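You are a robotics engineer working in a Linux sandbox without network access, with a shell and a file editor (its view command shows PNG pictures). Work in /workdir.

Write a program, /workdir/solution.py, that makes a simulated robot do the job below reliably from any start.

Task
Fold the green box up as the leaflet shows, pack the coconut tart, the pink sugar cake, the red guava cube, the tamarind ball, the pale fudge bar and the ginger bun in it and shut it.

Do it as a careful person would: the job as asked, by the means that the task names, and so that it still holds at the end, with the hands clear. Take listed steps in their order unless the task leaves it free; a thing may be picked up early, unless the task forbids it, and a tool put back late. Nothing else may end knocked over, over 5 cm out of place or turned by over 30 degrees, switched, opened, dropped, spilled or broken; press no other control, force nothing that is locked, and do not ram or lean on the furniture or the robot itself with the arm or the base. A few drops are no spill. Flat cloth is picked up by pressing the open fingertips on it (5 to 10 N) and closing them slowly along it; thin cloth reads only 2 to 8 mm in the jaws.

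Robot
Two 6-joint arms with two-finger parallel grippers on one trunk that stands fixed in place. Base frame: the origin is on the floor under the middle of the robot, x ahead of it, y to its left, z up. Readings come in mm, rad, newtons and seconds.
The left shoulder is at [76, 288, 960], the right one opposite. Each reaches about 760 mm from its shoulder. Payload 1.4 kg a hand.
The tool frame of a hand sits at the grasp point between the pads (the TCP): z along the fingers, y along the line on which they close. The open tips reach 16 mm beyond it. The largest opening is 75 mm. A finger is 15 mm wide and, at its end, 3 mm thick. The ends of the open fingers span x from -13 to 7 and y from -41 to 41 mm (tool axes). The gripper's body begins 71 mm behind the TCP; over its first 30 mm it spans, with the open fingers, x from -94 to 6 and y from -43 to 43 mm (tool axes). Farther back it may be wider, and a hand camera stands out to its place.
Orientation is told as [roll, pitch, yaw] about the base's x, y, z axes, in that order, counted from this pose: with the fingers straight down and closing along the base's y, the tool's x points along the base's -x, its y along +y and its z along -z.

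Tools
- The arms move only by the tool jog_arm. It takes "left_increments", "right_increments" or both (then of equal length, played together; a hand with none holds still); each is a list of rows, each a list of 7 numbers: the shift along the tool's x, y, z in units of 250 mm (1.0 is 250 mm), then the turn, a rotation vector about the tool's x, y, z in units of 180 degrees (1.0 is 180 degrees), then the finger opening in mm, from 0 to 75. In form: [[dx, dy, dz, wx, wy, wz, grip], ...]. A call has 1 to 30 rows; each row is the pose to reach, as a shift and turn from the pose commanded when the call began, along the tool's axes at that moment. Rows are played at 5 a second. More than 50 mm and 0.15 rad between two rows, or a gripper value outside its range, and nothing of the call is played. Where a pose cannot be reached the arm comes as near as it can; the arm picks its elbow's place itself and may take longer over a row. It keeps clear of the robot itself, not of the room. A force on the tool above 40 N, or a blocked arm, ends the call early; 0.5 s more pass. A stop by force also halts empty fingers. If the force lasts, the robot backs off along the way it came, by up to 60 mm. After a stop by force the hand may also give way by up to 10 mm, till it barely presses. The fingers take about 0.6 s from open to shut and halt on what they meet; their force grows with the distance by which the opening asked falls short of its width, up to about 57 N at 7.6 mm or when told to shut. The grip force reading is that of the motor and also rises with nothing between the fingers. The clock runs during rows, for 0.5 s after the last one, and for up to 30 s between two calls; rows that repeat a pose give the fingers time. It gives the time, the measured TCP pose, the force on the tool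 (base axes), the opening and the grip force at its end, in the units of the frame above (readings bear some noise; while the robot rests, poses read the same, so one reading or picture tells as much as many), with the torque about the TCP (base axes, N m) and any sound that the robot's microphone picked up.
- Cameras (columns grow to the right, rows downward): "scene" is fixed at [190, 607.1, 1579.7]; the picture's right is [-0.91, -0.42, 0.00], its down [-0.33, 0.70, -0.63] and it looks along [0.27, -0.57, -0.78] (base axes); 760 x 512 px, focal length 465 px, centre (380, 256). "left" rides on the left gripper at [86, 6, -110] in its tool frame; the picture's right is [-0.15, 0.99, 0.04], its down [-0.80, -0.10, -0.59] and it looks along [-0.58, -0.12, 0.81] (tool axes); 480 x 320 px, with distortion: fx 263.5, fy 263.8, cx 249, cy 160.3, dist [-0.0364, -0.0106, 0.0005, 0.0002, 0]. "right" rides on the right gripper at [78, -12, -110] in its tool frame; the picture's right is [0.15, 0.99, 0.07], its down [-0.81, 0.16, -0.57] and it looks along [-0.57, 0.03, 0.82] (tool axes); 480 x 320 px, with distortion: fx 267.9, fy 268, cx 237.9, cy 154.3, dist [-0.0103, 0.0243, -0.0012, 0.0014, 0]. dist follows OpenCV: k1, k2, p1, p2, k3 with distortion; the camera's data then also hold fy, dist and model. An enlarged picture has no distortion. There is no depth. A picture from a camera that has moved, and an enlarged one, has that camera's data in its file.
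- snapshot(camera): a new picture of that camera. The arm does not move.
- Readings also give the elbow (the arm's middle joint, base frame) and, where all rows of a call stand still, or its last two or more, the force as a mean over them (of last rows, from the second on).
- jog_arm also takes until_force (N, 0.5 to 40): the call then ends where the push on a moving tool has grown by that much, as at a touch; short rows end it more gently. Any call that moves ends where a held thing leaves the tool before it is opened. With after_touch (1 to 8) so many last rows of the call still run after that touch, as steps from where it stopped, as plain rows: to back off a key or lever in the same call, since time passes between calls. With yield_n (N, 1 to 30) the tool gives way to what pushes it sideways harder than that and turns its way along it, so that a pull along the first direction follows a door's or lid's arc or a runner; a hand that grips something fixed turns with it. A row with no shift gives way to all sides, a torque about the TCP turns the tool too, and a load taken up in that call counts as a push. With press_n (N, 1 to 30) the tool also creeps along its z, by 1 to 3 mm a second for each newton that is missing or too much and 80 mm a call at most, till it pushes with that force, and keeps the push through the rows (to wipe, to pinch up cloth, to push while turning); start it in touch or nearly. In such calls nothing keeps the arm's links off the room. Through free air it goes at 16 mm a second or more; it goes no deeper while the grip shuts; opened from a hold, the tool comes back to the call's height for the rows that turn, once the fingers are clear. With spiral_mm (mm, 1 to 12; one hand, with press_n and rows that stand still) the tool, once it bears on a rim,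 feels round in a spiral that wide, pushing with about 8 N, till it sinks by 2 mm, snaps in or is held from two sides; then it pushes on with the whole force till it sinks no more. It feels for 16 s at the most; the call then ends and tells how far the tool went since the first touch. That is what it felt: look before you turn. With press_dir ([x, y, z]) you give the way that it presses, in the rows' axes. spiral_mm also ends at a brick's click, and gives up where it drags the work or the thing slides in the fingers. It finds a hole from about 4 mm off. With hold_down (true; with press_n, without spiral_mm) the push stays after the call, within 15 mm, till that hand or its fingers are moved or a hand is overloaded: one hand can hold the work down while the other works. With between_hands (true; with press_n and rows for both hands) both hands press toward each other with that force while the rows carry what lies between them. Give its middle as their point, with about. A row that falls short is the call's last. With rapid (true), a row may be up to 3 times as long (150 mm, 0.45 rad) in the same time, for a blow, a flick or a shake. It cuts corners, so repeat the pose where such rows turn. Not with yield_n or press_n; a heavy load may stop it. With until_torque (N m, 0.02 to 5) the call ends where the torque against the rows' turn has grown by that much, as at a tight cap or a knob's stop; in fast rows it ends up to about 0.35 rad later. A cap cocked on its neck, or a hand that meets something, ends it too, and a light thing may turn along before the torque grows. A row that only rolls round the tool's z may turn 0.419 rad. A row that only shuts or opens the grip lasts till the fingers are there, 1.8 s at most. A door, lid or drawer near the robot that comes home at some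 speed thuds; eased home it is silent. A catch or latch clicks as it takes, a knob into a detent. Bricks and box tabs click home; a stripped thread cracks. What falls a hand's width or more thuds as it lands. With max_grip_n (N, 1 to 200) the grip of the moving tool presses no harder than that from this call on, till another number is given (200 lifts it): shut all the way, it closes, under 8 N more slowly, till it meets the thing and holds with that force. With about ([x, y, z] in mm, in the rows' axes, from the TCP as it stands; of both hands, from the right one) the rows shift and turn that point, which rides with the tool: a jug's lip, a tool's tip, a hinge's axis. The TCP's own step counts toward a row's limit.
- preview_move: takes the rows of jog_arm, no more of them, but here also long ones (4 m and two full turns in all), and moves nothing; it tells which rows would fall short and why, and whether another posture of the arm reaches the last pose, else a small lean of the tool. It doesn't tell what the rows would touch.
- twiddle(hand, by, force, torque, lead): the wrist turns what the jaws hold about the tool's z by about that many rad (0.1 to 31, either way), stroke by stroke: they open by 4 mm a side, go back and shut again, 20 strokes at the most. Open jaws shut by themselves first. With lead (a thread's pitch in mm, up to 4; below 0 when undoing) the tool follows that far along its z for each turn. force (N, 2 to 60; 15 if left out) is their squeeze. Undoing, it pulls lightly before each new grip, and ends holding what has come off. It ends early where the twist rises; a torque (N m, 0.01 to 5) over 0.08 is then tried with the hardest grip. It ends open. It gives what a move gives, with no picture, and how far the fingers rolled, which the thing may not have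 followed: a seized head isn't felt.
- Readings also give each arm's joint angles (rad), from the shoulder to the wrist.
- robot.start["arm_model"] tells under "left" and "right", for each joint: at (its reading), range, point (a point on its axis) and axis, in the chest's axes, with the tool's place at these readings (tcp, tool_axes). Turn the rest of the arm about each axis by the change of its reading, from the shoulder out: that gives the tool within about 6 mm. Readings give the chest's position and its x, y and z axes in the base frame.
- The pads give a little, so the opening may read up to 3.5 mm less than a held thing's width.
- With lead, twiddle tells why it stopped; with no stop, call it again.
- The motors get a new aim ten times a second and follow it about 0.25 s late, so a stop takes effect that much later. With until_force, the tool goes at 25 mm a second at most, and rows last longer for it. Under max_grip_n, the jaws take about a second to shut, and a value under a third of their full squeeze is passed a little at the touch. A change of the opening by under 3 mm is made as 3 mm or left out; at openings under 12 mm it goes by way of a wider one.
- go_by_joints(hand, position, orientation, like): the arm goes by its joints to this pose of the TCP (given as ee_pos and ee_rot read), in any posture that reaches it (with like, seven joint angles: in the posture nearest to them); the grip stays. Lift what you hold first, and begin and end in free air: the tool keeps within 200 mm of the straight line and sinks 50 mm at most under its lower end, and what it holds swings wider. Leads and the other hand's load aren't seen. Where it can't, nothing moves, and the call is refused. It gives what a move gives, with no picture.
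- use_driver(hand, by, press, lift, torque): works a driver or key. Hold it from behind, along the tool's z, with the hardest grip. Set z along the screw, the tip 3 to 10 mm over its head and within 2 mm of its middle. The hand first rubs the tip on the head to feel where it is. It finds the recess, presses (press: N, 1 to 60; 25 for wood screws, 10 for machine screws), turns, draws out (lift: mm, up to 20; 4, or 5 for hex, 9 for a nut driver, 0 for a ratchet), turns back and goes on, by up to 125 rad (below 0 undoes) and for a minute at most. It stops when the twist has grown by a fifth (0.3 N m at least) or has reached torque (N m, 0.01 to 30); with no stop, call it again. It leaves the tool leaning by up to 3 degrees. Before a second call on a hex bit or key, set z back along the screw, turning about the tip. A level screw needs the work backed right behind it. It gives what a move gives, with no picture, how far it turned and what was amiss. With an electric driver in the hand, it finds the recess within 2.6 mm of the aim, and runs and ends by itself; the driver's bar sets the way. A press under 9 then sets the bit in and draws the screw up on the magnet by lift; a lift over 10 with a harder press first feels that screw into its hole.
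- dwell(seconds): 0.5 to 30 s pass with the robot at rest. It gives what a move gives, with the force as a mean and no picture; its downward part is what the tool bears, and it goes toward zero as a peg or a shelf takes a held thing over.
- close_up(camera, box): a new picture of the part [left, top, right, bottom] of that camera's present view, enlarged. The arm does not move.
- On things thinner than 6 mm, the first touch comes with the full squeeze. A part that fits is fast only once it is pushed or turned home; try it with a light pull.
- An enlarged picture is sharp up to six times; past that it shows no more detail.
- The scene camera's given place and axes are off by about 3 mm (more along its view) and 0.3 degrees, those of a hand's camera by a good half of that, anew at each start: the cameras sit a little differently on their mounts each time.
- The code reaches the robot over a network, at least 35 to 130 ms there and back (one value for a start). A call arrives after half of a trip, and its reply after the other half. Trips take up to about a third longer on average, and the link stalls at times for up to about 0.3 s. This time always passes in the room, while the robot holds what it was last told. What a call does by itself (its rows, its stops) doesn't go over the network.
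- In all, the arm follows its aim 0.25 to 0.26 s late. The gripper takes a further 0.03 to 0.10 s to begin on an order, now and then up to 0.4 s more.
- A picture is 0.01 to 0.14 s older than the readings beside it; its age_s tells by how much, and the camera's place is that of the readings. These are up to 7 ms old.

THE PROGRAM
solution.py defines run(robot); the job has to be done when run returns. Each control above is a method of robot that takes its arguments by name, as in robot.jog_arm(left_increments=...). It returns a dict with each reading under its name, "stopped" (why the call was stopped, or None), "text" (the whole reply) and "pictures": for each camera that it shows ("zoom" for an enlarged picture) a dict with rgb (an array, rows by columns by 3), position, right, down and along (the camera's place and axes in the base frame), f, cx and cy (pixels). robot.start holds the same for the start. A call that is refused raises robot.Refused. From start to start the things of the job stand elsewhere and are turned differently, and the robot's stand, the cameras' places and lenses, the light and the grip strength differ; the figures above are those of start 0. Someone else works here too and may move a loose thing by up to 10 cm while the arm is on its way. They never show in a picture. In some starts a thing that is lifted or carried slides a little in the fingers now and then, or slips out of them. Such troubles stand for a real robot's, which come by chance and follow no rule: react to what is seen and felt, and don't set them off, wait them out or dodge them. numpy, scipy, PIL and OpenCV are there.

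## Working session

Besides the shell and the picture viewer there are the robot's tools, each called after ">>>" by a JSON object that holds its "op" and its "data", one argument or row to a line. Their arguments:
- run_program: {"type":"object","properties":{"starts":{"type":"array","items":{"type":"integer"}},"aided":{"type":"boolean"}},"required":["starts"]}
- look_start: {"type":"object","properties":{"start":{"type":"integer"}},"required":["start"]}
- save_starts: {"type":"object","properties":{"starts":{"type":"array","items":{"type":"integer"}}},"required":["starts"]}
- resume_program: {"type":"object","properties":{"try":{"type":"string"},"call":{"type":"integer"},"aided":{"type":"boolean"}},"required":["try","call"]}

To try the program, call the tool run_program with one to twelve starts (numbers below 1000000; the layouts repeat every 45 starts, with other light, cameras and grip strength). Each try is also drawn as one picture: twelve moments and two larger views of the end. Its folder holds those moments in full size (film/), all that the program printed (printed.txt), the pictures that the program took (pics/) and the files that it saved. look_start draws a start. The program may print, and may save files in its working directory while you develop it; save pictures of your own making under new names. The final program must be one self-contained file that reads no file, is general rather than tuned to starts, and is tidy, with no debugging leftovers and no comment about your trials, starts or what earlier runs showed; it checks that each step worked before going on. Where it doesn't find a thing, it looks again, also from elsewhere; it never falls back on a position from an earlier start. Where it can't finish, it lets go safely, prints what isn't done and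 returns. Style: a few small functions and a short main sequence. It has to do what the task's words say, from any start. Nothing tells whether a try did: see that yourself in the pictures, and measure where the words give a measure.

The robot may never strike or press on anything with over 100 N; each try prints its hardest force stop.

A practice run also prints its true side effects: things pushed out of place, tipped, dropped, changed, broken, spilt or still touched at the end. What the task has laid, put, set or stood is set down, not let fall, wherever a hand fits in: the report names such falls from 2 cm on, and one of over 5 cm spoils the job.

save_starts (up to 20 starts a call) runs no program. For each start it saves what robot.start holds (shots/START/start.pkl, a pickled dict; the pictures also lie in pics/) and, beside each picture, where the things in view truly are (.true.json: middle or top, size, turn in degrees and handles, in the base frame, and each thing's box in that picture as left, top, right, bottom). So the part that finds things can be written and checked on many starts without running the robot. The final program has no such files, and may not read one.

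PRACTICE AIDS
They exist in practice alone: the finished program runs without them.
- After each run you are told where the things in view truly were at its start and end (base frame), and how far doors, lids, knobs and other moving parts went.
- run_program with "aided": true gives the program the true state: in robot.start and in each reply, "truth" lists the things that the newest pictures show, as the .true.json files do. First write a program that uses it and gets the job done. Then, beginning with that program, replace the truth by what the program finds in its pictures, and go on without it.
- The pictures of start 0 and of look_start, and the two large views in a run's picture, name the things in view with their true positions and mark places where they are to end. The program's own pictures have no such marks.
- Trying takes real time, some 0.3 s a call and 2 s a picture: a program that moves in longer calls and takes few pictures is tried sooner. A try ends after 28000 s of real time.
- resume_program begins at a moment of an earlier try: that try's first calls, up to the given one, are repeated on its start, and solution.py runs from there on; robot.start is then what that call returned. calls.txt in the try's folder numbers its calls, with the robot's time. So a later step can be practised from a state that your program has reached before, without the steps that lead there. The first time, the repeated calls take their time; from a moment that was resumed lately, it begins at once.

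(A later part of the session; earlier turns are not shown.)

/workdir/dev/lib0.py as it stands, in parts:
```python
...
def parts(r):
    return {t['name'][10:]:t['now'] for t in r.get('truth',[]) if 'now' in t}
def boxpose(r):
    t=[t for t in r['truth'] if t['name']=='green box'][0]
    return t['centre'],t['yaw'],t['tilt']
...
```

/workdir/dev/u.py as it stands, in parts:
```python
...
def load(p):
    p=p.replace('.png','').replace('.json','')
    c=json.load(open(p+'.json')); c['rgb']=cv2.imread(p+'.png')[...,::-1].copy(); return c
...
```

>>> {"op": "run_program", "data": {
  "starts": [0],
  "aided": true
}}

```text
start 0: the program crashed; ended at 86 s after 45 calls; force stops 0; side effects: none; picture: runs/033_start0/film.png
truly, at the start (base frame, mm): green box middle [428.0, 93.0, 738.0], turned 19.0 degrees; coconut tart middle [664.0, -187.0, 751.0], turned -24.0 degrees; green box inside top [427.0, 95.0, 739.0], turned 19.0 degrees; pink sugar cake middle [620.0, -255.0, 752.0], turned -53.0 degrees; red guava cube middle [514.0, -202.0, 752.0], turned 165.0 degrees; tamarind ball middle [566.0, -325.0, 753.0], turned 88.0 degrees; pale fudge bar middle [590.0, -146.0, 750.0], turned -166.0 degrees; ginger bun middle [499.0, -278.0, 752.0], turned 173.0 degrees; green box left side middle [307.0, 51.0, 738.0], turned to 0.0 degrees (shut 90.0, open 0.0); green box left back ear middle [273.0, 149.0, 738.0], turned to 0.0 degrees (shut 90.0, open 0.0); green box left front ear middle [341.0, -48.0, 738.0], turned to 0.0 degrees (shut 90.0, open 0.0); green box back wall middle [394.0, 191.0, 738.0], turned to -0.0 degrees (shut 90.0, open 0.0); green box front wall middle [462.0, -4.0, 738.0], turned to -0.0 degrees (shut 90.0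, open 0.0); green box wall top middle [470.0, -28.0, 738.0], turned to -0.0 degrees (shut 90.0, open 0.0); green box left lid wing middle [249.0, 248.0, 738.0], turned to 0.0 degrees (shut 90.0, open 0.0); green box inner wall middle [478.0, -51.0, 738.0], turned to 0.0 degrees (shut 90.0, open 0.0)
truly, at the end (base frame, mm): green box middle [403.0, 177.0, 738.0], turned 11.0 degrees; coconut tart middle [664.0, -187.0, 751.0], turned -24.0 degrees; green box inside top [402.0, 179.0, 739.0], turned 11.0 degrees; pink sugar cake middle [620.0, -255.0, 752.0], turned -53.0 degrees; red guava cube middle [514.0, -202.0, 752.0], turned 165.0 degrees; tamarind ball middle [566.0, -325.0, 753.0], turned 88.0 degrees; pale fudge bar middle [590.0, -146.0, 750.0], turned -166.0 degrees; ginger bun middle [499.0, -278.0, 752.0], turned 173.0 degrees; green box right side middle [528.0, 202.0, 739.0], turned to 3.8 degrees (shut 90.0, open 0.0); green box right front ear middle [549.0, 99.0, 739.0], turned to -0.0 degrees (shut 90.0, open 0.0); green box right back ear middle [508.0, 302.0, 739.0], turned to 0.0 degrees (shut 90.0, open 0.0); green box front wall middle [423.0, 76.0, 738.0], turned to 0.1 degrees (shut 90.0, open 0.0); leaflet middle [707.0, 161.0, 869.0], turned -90.0 degrees; green box back wall middle [382.0, 278.0, 738.0], turned to 0.0 degrees (shut 90.0, open 0.0); green box wall top middle [428.0, 51.0, 738.0], turned to -0.0 degrees (shut 90.0, open 0.0); green box inner wall middle [432.0, 27.0, 738.0], turned to -0.0 degrees (shut 90.0, open 0.0)
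truly, parts that move: green box left side turns from 90 (shut) to 0 (open) degrees: 0 at the start, 0 to 0 on the way, -0 at the end; green box left back ear turns from 90 (shut) to 0 (open) degrees: 0 at the start, 0 to 0 on the way, 0 at the end; green box left front ear turns from 90 (shut) to 0 (open) degrees: 0 at the start, 0 to 0 on the way, 0 at the end; green box back wall turns from 90 (shut) to 0 (open) degrees: -0 at the start, -0 to 0.1 on the way, 0 at the end; green box front wall turns from 90 (shut) to 0 (open) degrees: -0 at the start, -0 to 0.1 on the way, 0.1 at the end; green box wall top turns from 90 (shut) to 0 (open) degrees: -0 at the start, -0 to -0 on the way, -0 at the end; green box left lid wing turns from 90 (shut) to 0 (open) degrees: 0 at the start, 0 to 0 on the way, 0 at the end; green box inner wall turns from 90 (shut) to 0 (open) degrees: 0 at the start, 0 to 0 on the way, -0 at the end
dragged [410.  178.  736.3] 12.0
('stroke', 14) [-118.4    1.4    5.1] [-3.4 -0.1 18.7] 53.7 0.1 [0.0] [-1.  0.  2.] 12.0 0
free [-119.    -1.2   50.4] [ 3.5 -2.2 -1. ] 72.6 0.0 [0.0] [-1.  0.  2.] 12.0 0
('stroke', 52) [-107.8    2.6   13.1] [-1.1 -0.5 17.6] 46.2 0.0 [0.0] [-2. -1.  2.] 12.0 0
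free [-119.7   -2.6   50.6] [ 3.5 -3.1 -2. ] 74.8 0.1 [0.0] [-2. -1.  2.] 12.0 0
pinch [-132.8   -2.1   24.8] [ 0.2 -0.6 -4.4] 0.0 44.0 [-0.0] [0. 1. 2.] 12.0 0
over [-90.5   0.   19.8] [-6.6  2.9  1.9] 0.0 43.4 [-0.0] [0. 1. 2.] 12.0 0
free [-102.    -2.3   72.2] [ 0.4  0.6 -3.7] 60.3 0.1 [-0.0] [0. 1. 2.] 12.0 0
('stroke', 14) [110.1  -3.   -0.1] [ 3.1 -2.2 23. ] 50.8 0.1 [0.7] [-1. -1.  2.] 12.0 0
free [125.2  -3.   52.6] [-9.7  4.9  0.4] 72.6 0.0 [0.7] [-1. -1.  2.] 12.0 0
('stroke', 52) [103.7  -4.2  10.7] [-5.   0.5 26.9] 46.0 0.0 [3.8] [-5.  0.  2.] 11.0 0
free [128.2  -4.8  50.6] [-9.2  5.4 -0.1] 74.8 0.1 [3.8] [-5.  0.  2.] 11.0 0
Traceback (most recent call last):
  File "solution.py", line 12, in run
    b.go(left=[x.I(8,-20,50,z=50),x.I(8,-20,50,z=21)],speed=60)
    ~~~~^^^^^^^^^^^^^^^^^^^^^^^^^^^^^^^^^^^^^^^^^^^^^^^^^^^^^^^
  File "/workdir/dev/lib1.py", line 73, in _go2
    r=_go(s,*a,**k);sc=s.scene;s.scene={k:v for k,v in sc.items() if k!='rgb'};s.save(_key(r));return r
  File "/workdir/dev/lib1.py", line 40, in go
    rows[h].append(s.A[h].row(c[0]+t*(w[0]-c[0]),rod(t*logR(w[1]@c[1].T))@c[1],c[2]+t*(w[2]-c[2]),c[3]+t*(w[3]-c[3])))
                   ~~~~~~~~~~^^^^^^^^^^^^^^^^^^^^^^^^^^^^^^^^^^^^^^^^^^^^^^^^^^^^^^^^^^^^^^^^^^^^^^^^^^^^^^^^^^^^^^^^
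  File "/workdir/dev/lib1.py", line 17, in row
    q=s.ik(p,R,s.qd);s.dir=np.clip(s.dir+(q-s.qd)/.002,-1,1);s.qd=q
  File "/workdir/dev/lib1.py", line 14, in ik
    if e>1: raise Exception(('IK short',s.h,p,round(e,1),list(q.round(2))))
            ^^^^^^^^^^^^^^^^^^^^^^^^^^^^^^^^^^^^^^^^^^^^^^^^^^^^^^^^^^^^^^^
Exception: ('IK short', 'left', array([523.6, 201.5, 782. ]), np.float64(24.0), [np.float64(0.26), np.float64(1.31), np.float64(0.47), np.float64(1.51), np.float64(1.49), np.float64(-1.11)])
```

```bash
cd /workdir/dev; cat cal2.py; python3 - <<'E'
import pickle
st=pickle.load(open('/workdir/shots/0/start.pkl','rb'))
print(st.keys());print(st['arm_model']['left']);print({k:v for k,v in st['pictures']['left'].items() if k!='rgb'})
E
grep -h "commanded pose" ../runs/*/printed.txt | cut -c1-500 | sort | uniq | head -3
```

```text
from cal1 import *
res=pickle.load(open('cal1.pkl','rb'))
for (run,h),L in res.items():
    st=pickle.load(open(f'/workdir/shots/{run[-1]}/start.pkl','rb'));K=Kin(st,h)
    rows=[]
    for d in L:
        o=d['o'];sd=np.sqrt(np.diag(np.linalg.inv(o[3])))*.5
        rr=((proj(moved(d['c'],o[0]),o[5])-o[4])*o[6]).sum(1)
        if sd.max()>5 or np.median(np.abs(rr))>.3: continue
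        rd=d['rd'];p=np.array(rd[h+'_ee_pos']);R=ori(rd[h+'_ee_rot']);q=joints(rd,h)
        qc=K.ik(*d['cmd'],q)[0]
        _,_,J,P,A=K.fk(q,True);c=d['c']['position']
        Jc=np.vstack([np.cross(A,c-P).T,A.T*200])
        M=np.zeros((6,6));M[:3,:3]=R;M[3:,3:]=R
        com=[(P[1]+P[2])/2,(P[2]+P[3])/2,P[3],p+R@[-44,0,-160],p+R@[-40,0,-90]];ms=[1.4,1,.3,.4,.7];first=[1,2,2,3,5]
        tau=np.array([sum(np.cross(cm-P[j],[0,0,-9.81*m/1000])@A[j] for cm,m,f in zip(com,ms,first) if j<=f) for j in range(6)])
        Wm=np.zeros((6,4));Wm[:3,:3]=np.eye(3);Wm[:,3]=np.r_[np.cross([0,0,1],c-d['O'])/200,0,0,1]
        tip=p+16*R[:,2]
        rows.append(dict(off=Jc/1000,mount=M,sag=Jc*tau/1000,play=Jc*np.tanh(tau/.03)/1000,dirn=Jc*np.tanh((qc-q)/.006)/1000,world=Wm,y=o[0],H=np.linalg.inv(np.linalg.inv(o[3])*.5+np.eye(6)*.1),arm=tip-c))
    print(run,h,len(rows))
    pri=dict(off=40,mount=1.5,sag=10,play=10,dirn=10,world=.7)
    for keys in(['off','mount','world'],['off','mount','world','sag'],['off','mount','world','play'],['off','mount','world','dirn'],['off','mount','world','sag','play','dirn']):
        As=[np.hstack([r[k] for k in keys]) for r in rows];pr=np.concatenate([[pri[k]]*rows[0][k].shape[1] for k in keys])
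        w=np.ones(len(rows))
        for it in range(8):
            x=np.linalg.solve(sum(ww*a.T@r['H']@a for a,r,ww in zip(As,rows,w))+np.diag(pr**-2.),sum(ww*a.T@r['H']@r['y'] for a,r,ww in zip(As,rows,w)))
            e=[r['y']-a@x for a,r in zip(As,rows)];chi=np.array([ee@r['H']@ee for ee,r in zip(e,rows)]);w=1/(1+chi/20)
        te=np.array([ee[:3]+np.cross(ee[3:]/200,r['arm']) for ee,r in zip(e,rows)])
        print('  ',keys[3:],'chi',np.median(chi).round(1),'tip',np.median(np.abs(te),0),x[:12],x[16:])
dict_keys(['stopped', 'text', 't', 'left_ee_pos', 'left_ee_rot', 'left_force', 'left_ft_torque', 'left_gripper_width', 'left_grasp_force', 'left_joint angles', 'left_elbow', 'right_ee_pos', 'right_ee_rot', 'right_force', 'right_ft_torque', 'right_gripper_width', 'right_grasp_force', 'right_joint angles', 'right_elbow', 'chest position', 'chest axes', 'pictures', 'arm_model'])
{'at': [0.64176, 0.43895, 0.0, 1.41511, 1.27845, 1.58179, 0.62204], 'range': [[-2.58309, 3.01942], [-1.53589, 2.05949], [0.0, 0.0], [0.03491, 3.05433], [-1.53589, 1.53589], [0.03491, 3.10669], [-2.05949, 2.05949]], 'point': [[60.0, 300.0, -40.9], [76.0, 288.0, 0.0], [76.0, 288.0, 0.0], [165.9, 220.8, 239.0], [367.7, 70.0, 228.1], [399.9, 45.9, 154.5], [368.8, 69.7, 118.8]], 'axis': [[0.0, 0.0, -1.0], [0.5986, 0.801, 0.0], [0.0, 0.0, 0.0], [0.5986, 0.801, 0.0], [0.5986, 0.801, 0.0], [0.801, -0.5986, 0.0091], [-0.0138, -0.0033, 0.9999]], 'slides': [False, False, False, False, False, False, False], 'tcp': [326.6, 71.0, -12.8], 'tool_axes': [[-0.9997, 0.0198, -0.0138], [0.0197, 0.9998, 0.0036], [0.0138, 0.0033, -0.9999]]}
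{'position': array([ 238.2,   79.4, 1055.6]), 'right': array([ 0.1686,  0.985 , -0.0362]), 'down': array([ 0.7908, -0.1133,  0.6016]), 'along': array([ 0.5885, -0.13  , -0.798 ]), 'f': 263.5, 'cx': 249.0, 'cy': 160.3, 'fy': 263.8, 'dist': array([-0.0364, -0.0106,  0.0005,  0.0002,  0.    ]), 'model': 'radial', 'age_s': 0.072}
>> stopped in row 17 (left hand): the force on the tool passed its limit at 43 N (the readings are from after the stop); the commanded pose is now the measured one
>> stopped in row 3 (left hand): the force on the tool passed its limit at 40 N (the readings are from after the stop); the commanded pose is now the measured one
>> stopped in row 30 (right hand): the force on the tool passed its limit at 42 N (the readings are from after the stop); the commanded pose is now the measured one
```

```bash
cd /workdir/dev; cat > core.py <<'E'
from collections import namedtuple

import cv2
import numpy as np
from scipy.ndimage import gaussian_filter1d, map_coordinates
from scipy.optimize import least_squares
from scipy.spatial.transform import Rotation

X, Y, Z = np.eye(3)
DOWN = np.diag([-1.0, 1.0, -1.0])
TIP = np.array([1.0, 0.0, 16.0])
JOINTS = [0, 1, 3, 4, 5, 6]
STIFFNESS = np.array([70, 70, 70, 30, 10, 10]) * 1000.0  # N mm per rad
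FLEX = 0.1

# A place for the fingertips, with the opening, and the force that they apply
# at `lever` mm along the closing line.
Way = namedtuple("Way", "p R grip force lever", defaults=(0 * Z, 0.0))


class Trouble(Exception):
    """A step did not go as planned."""


def turn(axis, degrees):
    return cv2.Rodrigues(np.radians(degrees) * np.asarray(axis, float))[0]


def exp(vector):
    return cv2.Rodrigues(np.asarray(vector, float))[0]


def log(R):
    return Rotation.from_matrix(R).as_rotvec()


def polar(degrees):
    return np.array([np.cos(np.radians(degrees)), np.sin(np.radians(degrees))])


class Arm:
    """One soft arm, with its joint offsets, friction and give made up for."""

    def __init__(self, robot, name):
        self.robot, self.name, self.other = robot, name, None
        model, chest = robot.start["arm_model"][name], np.array(robot.start["chest position"])
        self.zero, self.range, self.points, self.axes = (
            np.array(model[key])[JOINTS] for key in ("at", "range", "point", "axis"))
        self.points += chest
        self.axes /= np.linalg.norm(self.axes, axis=1, keepdims=True)
        self.tool = Rotation.from_matrix(np.transpose(model["tool_axes"])).as_matrix()
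        self.tip = model["tcp"] + chest + self.tool @ TIP
        self.q = self.aim = self.command = self.zero
        self.offset = np.zeros(6)
        self.lead = np.array([[-7, -27, -17, -15, -15, -13], [7, 22, 14, 14, 15, 13]]) / 1000
        self.sense = np.zeros(6)
        self.way = Way(*self.pose(), 75)
        self.reply, self.adrift = robot.start, False

    def forward(self, q):
        """Fingertip place, tool axes and Jacobian at these joint angles."""
        R, shift, axes, points = np.eye(3), np.zeros(3), [], []
        for axis, point, angle in zip(self.axes, self.points, q - self.zero):
            axes.append(R @ axis)
            points.append(R @ point + shift)
            step = exp(axis * angle)
            shift, R = shift + R @ (point - step @ point), R @ step
        p = R @ self.tip + shift
        return p, R @ self.tool, np.vstack([np.cross(axes, p - points).T, np.transpose(axes)])

    def pose(self):
        return self.forward(self.q + self.offset)[:2]

    def solve(self, way, seed=None):
        """Joint readings for a way point, or None where it is out of reach."""
        if seed is None:
            x, y, _ = way.p - 170 * way.R[:, 2] - self.points[0]
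            seed = np.array([np.arctan2(y, x) * self.axes[0, 2], 0.7, 1.6, 0.5, 1.57, 0])
        q = seed
        for _ in range(40):
            p, R, J = self.forward(q + self.offset)
            error = np.r_[way.p - p, 200 * log(way.R @ R.T)]
            if np.abs(error).max() < 0.05:
                return q
            J[3:] *= 200
            step = np.linalg.solve(J.T @ J + 10 * np.eye(6), J.T @ error)
            q = np.clip(q + step * min(1, 0.4 / np.abs(step).max()), *(self.range + [0.03, -0.03]).T)
        return None

    def joints(self, way, seed=None):
        q = self.solve(way, seed)
        if q is None:
            raise Trouble(f"the {self.name} hand cannot reach {np.round(way.p)}")
        return q

    def go(self, *ways, speed=120, wait=0.0, **options):
        """Straight lines through the way points, then `wait` seconds at the last."""
        path, a, q = [], self.way, self.aim
        for b in ways:
            twist = log(b.R @ a.R.T)
            length = max(np.linalg.norm(b.p - a.p), 150 * np.linalg.norm(twist),
                         abs(b.grip - a.grip) / 1.5, 1.5 * np.linalg.norm(b.force - a.force))
            count = max(1, int(np.ceil(5 * length / speed)))
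            for t in np.arange(1, count + 1) / count:
                p, _, grip, force, lever = (u + t * (v - u) for u, v in zip(a, b))
                way = Way(p, exp(t * twist) @ a.R, grip, force, lever)
                q = self.joints(way, q)
                path.append((q, way))
            a = b
        self.play(path + path[-1:] * int(5 * wait), options)

    def swing(self, way):
        """Through free air by the joints."""
        if self.adrift:
            self.rejoin()
        q = self.joints(way)
        count = int(np.abs(q - self.aim).max() / 0.11) + 2
        self.play([(step, way) for step in np.linspace(self.aim, q, count)[1:]], {})

    def settle(self, way, tolerance=1.2):
        """Go to a free way point and correct until the readings agree with it."""
        for _ in range(4):
            self.go(way, speed=60, wait=0.2)
            self.learn()
            p, R = self.pose()
            if max(np.linalg.norm(p - way.p), 120 * np.linalg.norm(log(R @ way.R.T))) < tolerance:
                return

    def learn(self):
        """Take over how far each joint that has just moved trails its command."""
        for j in np.flatnonzero((np.abs(self.sense) > 0.9) & (self.moved * self.sense > 0.0005)):
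            self.lead[int(self.sense[j] > 0), j] = np.clip(self.command[j] - self.q[j], -0.06, 0.06)
        for j in np.flatnonzero((np.abs(self.moved) < 0.0005) & (np.abs(self.aim - self.q) > 0.002)):
            self.lead[int(self.sense[j] > 0), j] += np.clip(self.aim[j] - self.q[j], -0.006, 0.006)

    def play(self, path, options):
        """Turn joint aims into rows that lead by friction and load, and run them."""
        commands, last = [(self.command, self.way.grip)], self.q
        for q, way in path:
            _, R, J = self.forward(q + self.offset)
            give = J.T @ np.r_[way.force, np.cross(way.lever * R[:, 1], way.force)] / STIFFNESS
            motor = q + FLEX * give
            if last is self.q and self.way.force.any():
                last = self.motor
            self.sense, last = np.clip(self.sense + (motor - last) / 0.0012, -1, 1), motor
            lead = self.lead.mean(0) + self.sense * (self.lead[1] - self.lead[0]) / 2
            command = np.clip(motor + give + lead, *(self.range + [0.01, -0.01]).T)
            step = J @ (command - commands[-1][0])
            count = int(max(np.linalg.norm(step[:3]) / 44, np.linalg.norm(step[3:]) / 0.14)) + 1
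            commands += [(c, way.grip) for c in np.linspace(commands[-1][0], command, count + 1)[1:]]
        (self.aim, self.way), self.motor, before = path[-1], last, self.q
        for i in range(0, len(commands) - 1, 30):
            p0, R0, _ = self.forward(commands[i][0])
            rows = []
            for self.command, grip in commands[i + 1:i + 31]:
                p, R, _ = self.forward(self.command)
                shift = R0.T @ (p - R @ TIP - p0) + TIP
                rows.append(np.r_[shift / 250, log(R0.T @ R) / np.pi, np.clip(grip, 0, 75)].tolist())
            reply = self.robot.jog_arm(**{self.name + "_increments": rows}, **options)
            self.read(reply)
            self.moved = self.q - before
            if reply["stopped"] or "out of reach" in reply["text"]:
                self.lose_track()
                raise Trouble(reply["stopped"] or [l for l in reply["text"].split("\n") if "out of reach" in l][0])

    def read(self, reply):
        for arm in (self, self.other):
            arm.reply, arm.q = reply, np.array(reply[arm.name + "_joint angles"])[JOINTS]

    def lose_track(self):
        self.aim = self.command = self.q
        self.way, self.adrift = Way(*self.pose(), self.way.grip), True

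    def rejoin(self):
        """Set the robot's own commanded pose anew, after a move that was cut short."""
        p, R, _ = self.forward(self.command)
        self.read(self.robot.go_by_joints(hand=self.name, position=(p - R @ TIP).tolist(),
                                          orientation=Rotation.from_matrix(R @ DOWN).as_euler("xyz").tolist()))
        self.adrift = False

    @property
    def width(self):
        return self.reply[self.name + "_gripper_width"]

    @property
    def squeeze(self):
        return self.reply[self.name + "_grasp_force"]
E
cat > ex.py <<'E'
from core import *
import pickle,os,copy
from lib0 import parts,boxpose
np.set_printoptions(linewidth=200,suppress=True,precision=1)
OFF0=[[-5.1,1.1,10.4,-17.4,-2.8,23.7],[16.6,-15.4,41.9,-78.9,-3.9,45.8]]
def _key(r): return '/workdir/states/%s_%s.pkl'%(r['t'],'_'.join(str(v) for v in r['left_ee_pos']+r['right_ee_pos']))
Arm.__getstate__=lambda s:{**s.__dict__,'robot':None,'reply':{k:v for k,v in s.reply.items() if k not in('pictures','truth')}}
_play=Arm.play
EXTRA={}
def play(s,*a):
    _play(s,*a);pickle.dump(({s.name:s,s.other.name:s.other},EXTRA),open(_key(s.reply),'wb'))
Arm.play=play
def arms(robot):
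    if robot.start['t']==0:
        L,R=Arm(robot,'left'),Arm(robot,'right');L.other,R.other=R,L
        for a,o in zip((L,R),OFF0): a.offset=np.array(o)/1000;a.way=Way(*a.pose(),75)
        return L,R
    v=lambda f:np.array(os.path.basename(f)[:-4].split('_'),float)
    k=v(_key(robot.start));f=min(os.listdir('/workdir/states'),key=lambda f:np.abs(v(f)-k).sum());d=np.abs(v(f)-k).sum()
    if d>1: print('STATE OFF',d.round(1))
    A,e=pickle.load(open('/workdir/states/'+f,'rb'));EXTRA.update(e)
    for a in A.values(): a.robot=robot
    return A['left'],A['right']
class Ex:
    def __init__(s,robot):
        s.r=robot;s.L,s.R=arms(robot);s.O=np.array([0,0,736.3]);s.loc()
    def loc(s):
        c,y,t=boxpose(s.r.snapshot(camera='scene'));s.O[:2]=c[:2];s.B=turn(Z,y);s.yaw=y
    def W(s,*p): return s.O+s.B@np.array(p,float)
    def st(s,tag,*names,h='left',cam=None):
        a=s.L if h=='left' else s.R;p,R=a.pose();B=s.B;ex=[]
        if names:
            r=s.r.snapshot(camera=cam or h);ex=[[parts(r).get(n) for n in names]]
            try:c,y,t=boxpose(r);ex+=[(B.T@(c-s.O)).round(),y,t]
            except: pass
        print(tag,B.T@(p-s.O),'e',B.T@(p-a.way.p),np.degrees(B.T@log(R@a.way.R.T)),'F',(B.T@a.reply[h+'_force']).round(),a.width,a.squeeze,*ex)
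    def frame(s,sd):
        s.H=s.W(sd*106.5,0,0);s.out=s.B@[sd,0,0];s.R0=s.B@turn(Z,-90)@DOWN
    def T(s,t): return turn(np.cross(s.out,Z),t)@s.R0
    def pt(s,v): return s.H+s.out*v[0]+Z*v[1]
    def I(s,a,t,w,P=0,z=3,k=1,g=None): return Way(s.pt(np.array([-a,z])+polar(t)*w/2),s.T(t),w if g is None else g,-P*Z,-k*w/2*np.sign(s.R0[:,1]@s.out))
    def P(s,al,r,g,P=0,z=0): return Way(s.pt(r*polar(al)+[0,z]),s.T(al-90),g,-P*Z)
E
rm ../states/*; cd ..; cat > solution.py <<'E'
import sys,os
sys.path.insert(0,'/workdir/dev')
from ex import *
def run(robot):
    x=Ex(robot);L=x.L
    R=x.B@turn(Z,-90)@DOWN
    L.swing(Way(x.W(0,60,70),R,75));L.settle(Way(x.W(0,60,12),R,75));x.st('above')
    p=np.array([400,320,739.3])
    L.go(Way(x.W(0,60,3),R,75),Way(x.W(0,60,3),R,75,-18*Z),speed=25)
    R=turn(Z,-90)@DOWN;d=p-L.way.p;F=-18*Z+8*d/np.linalg.norm(d)
    L.go(L.way._replace(force=F),Way(p,R,75,F),speed=50);x.st('drag','left side')
    L.go(Way(p,R,75),Way(p+50*Z,R,75));x.loc();print(x.O,x.yaw)
    for sd,n in((-1,'left side'),(1,'right side')):
        for k,(t0,ts) in enumerate(((-4.5,(3,10)),(-2,(10,24,38)))):
            x.frame(sd);a=26
            L.go(x.I(a,t0,75,z=40));L.settle(x.I(a,t0,75,z=14))
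            L.go(x.I(a,t0,75,z=5,k=0),x.I(a,t0,75,4,z=4,k=0),x.I(a,t0,75,23),speed=20,wait=.3);x.st('down')
            L.go(L.way._replace(grip=0),speed=999,wait=1.2,max_grip_n=15);x.st('shut')
            for t in ts:
                L.go(x.I(a-(75-L.width)/2,t,L.width,23,g=0),speed=25,wait=4*(t==ts[-1]));x.st(t,n)
            L.go(L.way._replace(grip=75),speed=999,wait=.4,max_grip_n=200)
            L.go(L.way._replace(force=0*Z),x.I(a,t,75,z=30));x.st('free',n);x.loc()
E
```

```text
(no output)
```

>>> {"op": "run_program", "data": {
  "starts": [0],
  "aided": true
}}

```text
start 0: the program crashed; ended at 11 s after 6 calls; force stops 1, the hardest at 40 N; side effects: sweet box is still touched; picture: runs/034_start0/film.png
truly, at the start (base frame, mm): green box middle [428.0, 93.0, 738.0], turned 19.0 degrees; coconut tart middle [664.0, -187.0, 751.0], turned -24.0 degrees; green box inside top [427.0, 95.0, 739.0], turned 19.0 degrees; pink sugar cake middle [620.0, -255.0, 752.0], turned -53.0 degrees; red guava cube middle [514.0, -202.0, 752.0], turned 165.0 degrees; tamarind ball middle [566.0, -325.0, 753.0], turned 88.0 degrees; pale fudge bar middle [590.0, -146.0, 750.0], turned -166.0 degrees; ginger bun middle [499.0, -278.0, 752.0], turned 173.0 degrees; green box left side middle [307.0, 51.0, 738.0], turned to 0.0 degrees (shut 90.0, open 0.0); green box left back ear middle [273.0, 149.0, 738.0], turned to 0.0 degrees (shut 90.0, open 0.0); green box left front ear middle [341.0, -48.0, 738.0], turned to 0.0 degrees (shut 90.0, open 0.0); green box back wall middle [394.0, 191.0, 738.0], turned to -0.0 degrees (shut 90.0, open 0.0); green box front wall middle [462.0, -4.0, 738.0], turned to -0.0 degrees (shut 90.0, open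 0.0); green box wall top middle [470.0, -28.0, 738.0], turned to -0.0 degrees (shut 90.0, open 0.0); green box left lid wing middle [249.0, 248.0, 738.0], turned to 0.0 degrees (shut 90.0, open 0.0); green box inner wall middle [478.0, -51.0, 738.0], turned to 0.0 degrees (shut 90.0, open 0.0)
truly, at the end (base frame, mm): green box middle [417.0, 167.0, 738.0], turned 15.0 degrees; coconut tart middle [664.0, -187.0, 751.0], turned -24.0 degrees; green box inside top [417.0, 168.0, 739.0], turned 15.0 degrees; pink sugar cake middle [620.0, -255.0, 752.0], turned -53.0 degrees; red guava cube middle [514.0, -202.0, 752.0], turned 165.0 degrees; tamarind ball middle [566.0, -325.0, 753.0], turned 88.0 degrees; pale fudge bar middle [590.0, -146.0, 750.0], turned -166.0 degrees; ginger bun middle [499.0, -278.0, 752.0], turned 173.0 degrees; green box back wall middle [390.0, 266.0, 738.0], turned to 0.0 degrees (shut 90.0, open 0.0); green box lid middle [365.0, 361.0, 738.0], turned to -0.0 degrees (shut 90.0, open 0.0); green box right back ear middle [514.0, 299.0, 738.0], turned to 0.1 degrees (shut 90.0, open 0.0); green box left back ear middle [267.0, 232.0, 738.0], turned to 0.1 degrees (shut 90.0, open 0.0); green box right side middle [541.0, 200.0, 738.0], turned to 0.0 degrees (shut 90.0, open 0.0); green box left side middle [294.0, 133.0, 738.0], turned to 0.1 degrees (shut 90.0, open 0.0); green box right lid wing middle [478.0, 395.0, 738.0], turned to 0.0 degrees (shut 90.0, open 0.0); green box front wall middle [444.0, 67.0, 738.0], turned to 0.0 degrees (shut 90.0, open 0.0)
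truly, parts that move: green box left side turns from 90 (shut) to 0 (open) degrees: 0 at the start, 0 to 0.1 on the way, 0.1 at the end; green box left back ear turns from 90 (shut) to 0 (open) degrees: 0 at the start, 0 to 0.1 on the way, 0.1 at the end; green box left front ear turns from 90 (shut) to 0 (open) degrees: 0 at the start, 0 to 0 on the way, 0 at the end; green box back wall turns from 90 (shut) to 0 (open) degrees: -0 at the start, -0 to -0 on the way, 0 at the end; green box front wall turns from 90 (shut) to 0 (open) degrees: -0 at the start, -0 to -0 on the way, 0 at the end; green box wall top turns from 90 (shut) to 0 (open) degrees: -0 at the start, -0 to -0 on the way, -0 at the end; green box left lid wing turns from 90 (shut) to 0 (open) degrees: 0 at the start, 0 to 0 on the way, 0 at the end; green box inner wall turns from 90 (shut) to 0 (open) degrees: 0 at the start, 0 to 0 on the way, 0 at the end
above [ 0.6 60.2 12.4] e [0.6 0.2 0.4] [-0.1 -0.1  0.2] F [-5.  5.  1.] 75.0 0.1
Traceback (most recent call last):
  File "solution.py", line 11, in run
    L.go(L.way._replace(force=F),Way(p,R,75,F),speed=50);x.st('drag','left side')
    ~~~~^^^^^^^^^^^^^^^^^^^^^^^^^^^^^^^^^^^^^^^^^^^^^^^^
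  File "/workdir/dev/core.py", line 110, in go
    self.play(path + path[-1:] * int(5 * wait), options)
    ~~~~~~~~~^^^^^^^^^^^^^^^^^^^^^^^^^^^^^^^^^^^^^^^^^^^
  File "/workdir/dev/ex.py", line 11, in play
    _play(s,*a);pickle.dump(({s.name:s,s.other.name:s.other},EXTRA),open(_key(s.reply),'wb'))
    ~~~~~^^^^^^
  File "/workdir/dev/core.py", line 164, in play
    raise Trouble(reply["stopped"] or [l for l in reply["text"].split("\n") if "out of reach" in l][0])
core.Trouble: stopped in row 13 (left hand): the force on the tool passed its limit at 40 N (the readings are from after the stop); the commanded pose is now the measured one
```

```bash
cd /workdir; ls; ls dev runs | head -80; cat dev/core.py
```

```text
dev
pics
runs
shots
solution.py
start0
states
dev:
__pycache__
an1.py
an2.py
cal1.pkl
cal1.py
cal2.py
core.py
ex.py
fing.py
keep.py
keep2.py
keep3.py
leaf.py
lib0.py
lib1.py
mont.py
top.py
u.py

runs:
002_start0
003_start0
004_start0
005_start0
006_start0
006_start2
007_start0
008_start0
009_start0
010_start0
011_start0
012_start0
013_start0
014_start0
015_start0
016_start0
017_start0
018_start0
019_start0
020_start0
021_start0
022_start0
023_start0
024_start0
025_start0
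026_start0
027_start0
028_start0
029_start0
030_start0
031_start0
032_start0
033_start0
034_start0
from collections import namedtuple

import cv2
import numpy as np
from scipy.ndimage import gaussian_filter1d, map_coordinates
from scipy.optimize import least_squares
from scipy.spatial.transform import Rotation

X, Y, Z = np.eye(3)
DOWN = np.diag([-1.0, 1.0, -1.0])
TIP = np.array([1.0, 0.0, 16.0])
JOINTS = [0, 1, 3, 4, 5, 6]
STIFFNESS = np.array([70, 70, 70, 30, 10, 10]) * 1000.0  # N mm per rad
FLEX = 0.1

# A place for the fingertips, with the opening, and the force that they apply
# at `lever` mm along the closing line.
Way = namedtuple("Way", "p R grip force lever", defaults=(0 * Z, 0.0))


class Trouble(Exception):
    """A step did not go as planned."""


def turn(axis, degrees):
    return cv2.Rodrigues(np.radians(degrees) * np.asarray(axis, float))[0]


def exp(vector):
    return cv2.Rodrigues(np.asarray(vector, float))[0]


def log(R):
    return Rotation.from_matrix(R).as_rotvec()


def polar(degrees):
    return np.array([np.cos(np.radians(degrees)), np.sin(np.radians(degrees))])


class Arm:
    """One soft arm, with its joint offsets, friction and give made up for."""

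    def __init__(self, robot, name):
        self.robot, self.name, self.other = robot, name, None
        model, chest = robot.start["arm_model"][name], np.array(robot.start["chest position"])
        self.zero, self.range, self.points, self.axes = (
            np.array(model[key])[JOINTS] for key in ("at", "range", "point", "axis"))
        self.points += chest
        self.axes /= np.linalg.norm(self.axes, axis=1, keepdims=True)
        self.tool = Rotation.from_matrix(np.transpose(model["tool_axes"])).as_matrix()
        self.tip = model["tcp"] + chest + self.tool @ TIP
        self.q = self.aim = self.command = self.zero
        self.offset = np.zeros(6)
        self.lead = np.array([[-7, -27, -17, -15, -15, -13], [7, 22, 14, 14, 15, 13]]) / 1000
        self.sense = np.zeros(6)
        self.way = Way(*self.pose(), 75)
        self.reply, self.adrift = robot.start, False

    def forward(self, q):
        """Fingertip place, tool axes and Jacobian at these joint angles."""
        R, shift, axes, points = np.eye(3), np.zeros(3), [], []
        for axis, point, angle in zip(self.axes, self.points, q - self.zero):
            axes.append(R @ axis)
            points.append(R @ point + shift)
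            step = exp(axis * angle)
            shift, R = shift + R @ (point - step @ point), R @ step
        p = R @ self.tip + shift
        return p, R @ self.tool, np.vstack([np.cross(axes, p - points).T, np.transpose(axes)])

    def pose(self):
        return self.forward(self.q + self.offset)[:2]

    def solve(self, way, seed=None):
        """Joint readings for a way point, or None where it is out of reach."""
        if seed is None:
            x, y, _ = way.p - 170 * way.R[:, 2] - self.points[0]
            seed = np.array([np.arctan2(y, x) * self.axes[0, 2], 0.7, 1.6, 0.5, 1.57, 0])
        q = seed
        for _ in range(40):
            p, R, J = self.forward(q + self.offset)
            error = np.r_[way.p - p, 200 * log(way.R @ R.T)]
            if np.abs(error).max() < 0.05:
                return q
            J[3:] *= 200
            step = np.linalg.solve(J.T @ J + 10 * np.eye(6), J.T @ error)
            q = np.clip(q + step * min(1, 0.4 / np.abs(step).max()), *(self.range + [0.03, -0.03]).T)
        return None

    def joints(self, way, seed=None):
        q = self.solve(way, seed)
        if q is None:
            raise Trouble(f"the {self.name} hand cannot reach {np.round(way.p)}")
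        return q

    def go(self, *ways, speed=120, wait=0.0, **options):
        """Straight lines through the way points, then `wait` seconds at the last."""
        path, a, q = [], self.way, self.aim
        for b in ways:
            twist = log(b.R @ a.R.T)
            length = max(np.linalg.norm(b.p - a.p), 150 * np.linalg.norm(twist),
                         abs(b.grip - a.grip) / 1.5, 1.5 * np.linalg.norm(b.force - a.force))
            count = max(1, int(np.ceil(5 * length / speed)))
            for t in np.arange(1, count + 1) / count:
                p, _, grip, force, lever = (u + t * (v - u) for u, v in zip(a, b))
                way = Way(p, exp(t * twist) @ a.R, grip, force, lever)
                q = self.joints(way, q)
                path.append((q, way))
            a = b
        self.play(path + path[-1:] * int(5 * wait), options)

    def swing(self, way):
        """Through free air by the joints."""
        if self.adrift:
            self.rejoin()
        q = self.joints(way)
        count = int(np.abs(q - self.aim).max() / 0.11) + 2
        self.play([(step, way) for step in np.linspace(self.aim, q, count)[1:]], {})

    def settle(self, way, tolerance=1.2):
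        """Go to a free way point and correct until the readings agree with it."""
        for _ in range(4):
            self.go(way, speed=60, wait=0.2)
            self.learn()
            p, R = self.pose()
            if max(np.linalg.norm(p - way.p), 120 * np.linalg.norm(log(R @ way.R.T))) < tolerance:
                return

    def learn(self):
        """Take over how far each joint that has just moved trails its command."""
        for j in np.flatnonzero((np.abs(self.sense) > 0.9) & (self.moved * self.sense > 0.0005)):
            self.lead[int(self.sense[j] > 0), j] = np.clip(self.command[j] - self.q[j], -0.06, 0.06)
        for j in np.flatnonzero((np.abs(self.moved) < 0.0005) & (np.abs(self.aim - self.q) > 0.002)):
            self.lead[int(self.sense[j] > 0), j] += np.clip(self.aim[j] - self.q[j], -0.006, 0.006)

    def play(self, path, options):
        """Turn joint aims into rows that lead by friction and load, and run them."""
        commands, last = [(self.command, self.way.grip)], self.q
        for q, way in path:
            _, R, J = self.forward(q + self.offset)
            give = J.T @ np.r_[way.force, np.cross(way.lever * R[:, 1], way.force)] / STIFFNESS
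            motor = q + FLEX * give
            if last is self.q and self.way.force.any():
                last = self.motor
            self.sense, last = np.clip(self.sense + (motor - last) / 0.0012, -1, 1), motor
            lead = self.lead.mean(0) + self.sense * (self.lead[1] - self.lead[0]) / 2
            command = np.clip(motor + give + lead, *(self.range + [0.01, -0.01]).T)
            step = J @ (command - commands[-1][0])
            count = int(max(np.linalg.norm(step[:3]) / 44, np.linalg.norm(step[3:]) / 0.14)) + 1
            commands += [(c, way.grip) for c in np.linspace(commands[-1][0], command, count + 1)[1:]]
        (self.aim, self.way), self.motor, before = path[-1], last, self.q
        for i in range(0, len(commands) - 1, 30):
            p0, R0, _ = self.forward(commands[i][0])
            rows = []
            for self.command, grip in commands[i + 1:i + 31]:
                p, R, _ = self.forward(self.command)
                shift = R0.T @ (p - R @ TIP - p0) + TIP
                rows.append(np.r_[shift / 250, log(R0.T @ R) / np.pi, np.clip(grip, 0, 75)].tolist())
            reply = self.robot.jog_arm(**{self.name + "_increments": rows}, **options)
            self.read(reply)
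            self.moved = self.q - before
            if reply["stopped"] or "out of reach" in reply["text"]:
                self.lose_track()
                raise Trouble(reply["stopped"] or [l for l in reply["text"].split("\n") if "out of reach" in l][0])

    def read(self, reply):
        for arm in (self, self.other):
            arm.reply, arm.q = reply, np.array(reply[arm.name + "_joint angles"])[JOINTS]

    def lose_track(self):
        self.aim = self.command = self.q
        self.way, self.adrift = Way(*self.pose(), self.way.grip), True

    def rejoin(self):
        """Set the robot's own commanded pose anew, after a move that was cut short."""
        p, R, _ = self.forward(self.command)
        self.read(self.robot.go_by_joints(hand=self.name, position=(p - R @ TIP).tolist(),
                                          orientation=Rotation.from_matrix(R @ DOWN).as_euler("xyz").tolist()))
        self.adrift = False

    @property
    def width(self):
        return self.reply[self.name + "_gripper_width"]

    @property
    def squeeze(self):
        return self.reply[self.name + "_grasp_force"]
```

```bash
cd /workdir; cat dev/ex.py; echo ------; cat solution.py
```

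```text
from core import *
import pickle,os,copy
from lib0 import parts,boxpose
np.set_printoptions(linewidth=200,suppress=True,precision=1)
OFF0=[[-5.1,1.1,10.4,-17.4,-2.8,23.7],[16.6,-15.4,41.9,-78.9,-3.9,45.8]]
def _key(r): return '/workdir/states/%s_%s.pkl'%(r['t'],'_'.join(str(v) for v in r['left_ee_pos']+r['right_ee_pos']))
Arm.__getstate__=lambda s:{**s.__dict__,'robot':None,'reply':{k:v for k,v in s.reply.items() if k not in('pictures','truth')}}
_play=Arm.play
EXTRA={}
def play(s,*a):
    _play(s,*a);pickle.dump(({s.name:s,s.other.name:s.other},EXTRA),open(_key(s.reply),'wb'))
Arm.play=play
def arms(robot):
    if robot.start['t']==0:
        L,R=Arm(robot,'left'),Arm(robot,'right');L.other,R.other=R,L
        for a,o in zip((L,R),OFF0): a.offset=np.array(o)/1000;a.way=Way(*a.pose(),75)
        return L,R
    v=lambda f:np.array(os.path.basename(f)[:-4].split('_'),float)
    k=v(_key(robot.start));f=min(os.listdir('/workdir/states'),key=lambda f:np.abs(v(f)-k).sum());d=np.abs(v(f)-k).sum()
    if d>1: print('STATE OFF',d.round(1))
    A,e=pickle.load(open('/workdir/states/'+f,'rb'));EXTRA.update(e)
    for a in A.values(): a.robot=robot
    return A['left'],A['right']
class Ex:
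    def __init__(s,robot):
        s.r=robot;s.L,s.R=arms(robot);s.O=np.array([0,0,736.3]);s.loc()
    def loc(s):
        c,y,t=boxpose(s.r.snapshot(camera='scene'));s.O[:2]=c[:2];s.B=turn(Z,y);s.yaw=y
    def W(s,*p): return s.O+s.B@np.array(p,float)
    def st(s,tag,*names,h='left',cam=None):
        a=s.L if h=='left' else s.R;p,R=a.pose();B=s.B;ex=[]
        if names:
            r=s.r.snapshot(camera=cam or h);ex=[[parts(r).get(n) for n in names]]
            try:c,y,t=boxpose(r);ex+=[(B.T@(c-s.O)).round(),y,t]
            except: pass
        print(tag,B.T@(p-s.O),'e',B.T@(p-a.way.p),np.degrees(B.T@log(R@a.way.R.T)),'F',(B.T@a.reply[h+'_force']).round(),a.width,a.squeeze,*ex)
    def frame(s,sd):
        s.H=s.W(sd*106.5,0,0);s.out=s.B@[sd,0,0];s.R0=s.B@turn(Z,-90)@DOWN
    def T(s,t): return turn(np.cross(s.out,Z),t)@s.R0
    def pt(s,v): return s.H+s.out*v[0]+Z*v[1]
    def I(s,a,t,w,P=0,z=3,k=1,g=None): return Way(s.pt(np.array([-a,z])+polar(t)*w/2),s.T(t),w if g is None else g,-P*Z,-k*w/2*np.sign(s.R0[:,1]@s.out))
    def P(s,al,r,g,P=0,z=0): return Way(s.pt(r*polar(al)+[0,z]),s.T(al-90),g,-P*Z)
------
import sys,os
sys.path.insert(0,'/workdir/dev')
from ex import *
def run(robot):
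    x=Ex(robot);L=x.L
    R=x.B@turn(Z,-90)@DOWN
    L.swing(Way(x.W(0,60,70),R,75));L.settle(Way(x.W(0,60,12),R,75));x.st('above')
    p=np.array([400,320,739.3])
    L.go(Way(x.W(0,60,3),R,75),Way(x.W(0,60,3),R,75,-18*Z),speed=25)
    R=turn(Z,-90)@DOWN;d=p-L.way.p;F=-18*Z+8*d/np.linalg.norm(d)
    L.go(L.way._replace(force=F),Way(p,R,75,F),speed=50);x.st('drag','left side')
    L.go(Way(p,R,75),Way(p+50*Z,R,75));x.loc();print(x.O,x.yaw)
    for sd,n in((-1,'left side'),(1,'right side')):
        for k,(t0,ts) in enumerate(((-4.5,(3,10)),(-2,(10,24,38)))):
            x.frame(sd);a=26
            L.go(x.I(a,t0,75,z=40));L.settle(x.I(a,t0,75,z=14))
            L.go(x.I(a,t0,75,z=5,k=0),x.I(a,t0,75,4,z=4,k=0),x.I(a,t0,75,23),speed=20,wait=.3);x.st('down')
            L.go(L.way._replace(grip=0),speed=999,wait=1.2,max_grip_n=15);x.st('shut')
            for t in ts:
                L.go(x.I(a-(75-L.width)/2,t,L.width,23,g=0),speed=25,wait=4*(t==ts[-1]));x.st(t,n)
            L.go(L.way._replace(grip=75),speed=999,wait=.4,max_grip_n=200)
            L.go(L.way._replace(force=0*Z),x.I(a,t,75,z=30));x.st('free',n);x.loc()
```

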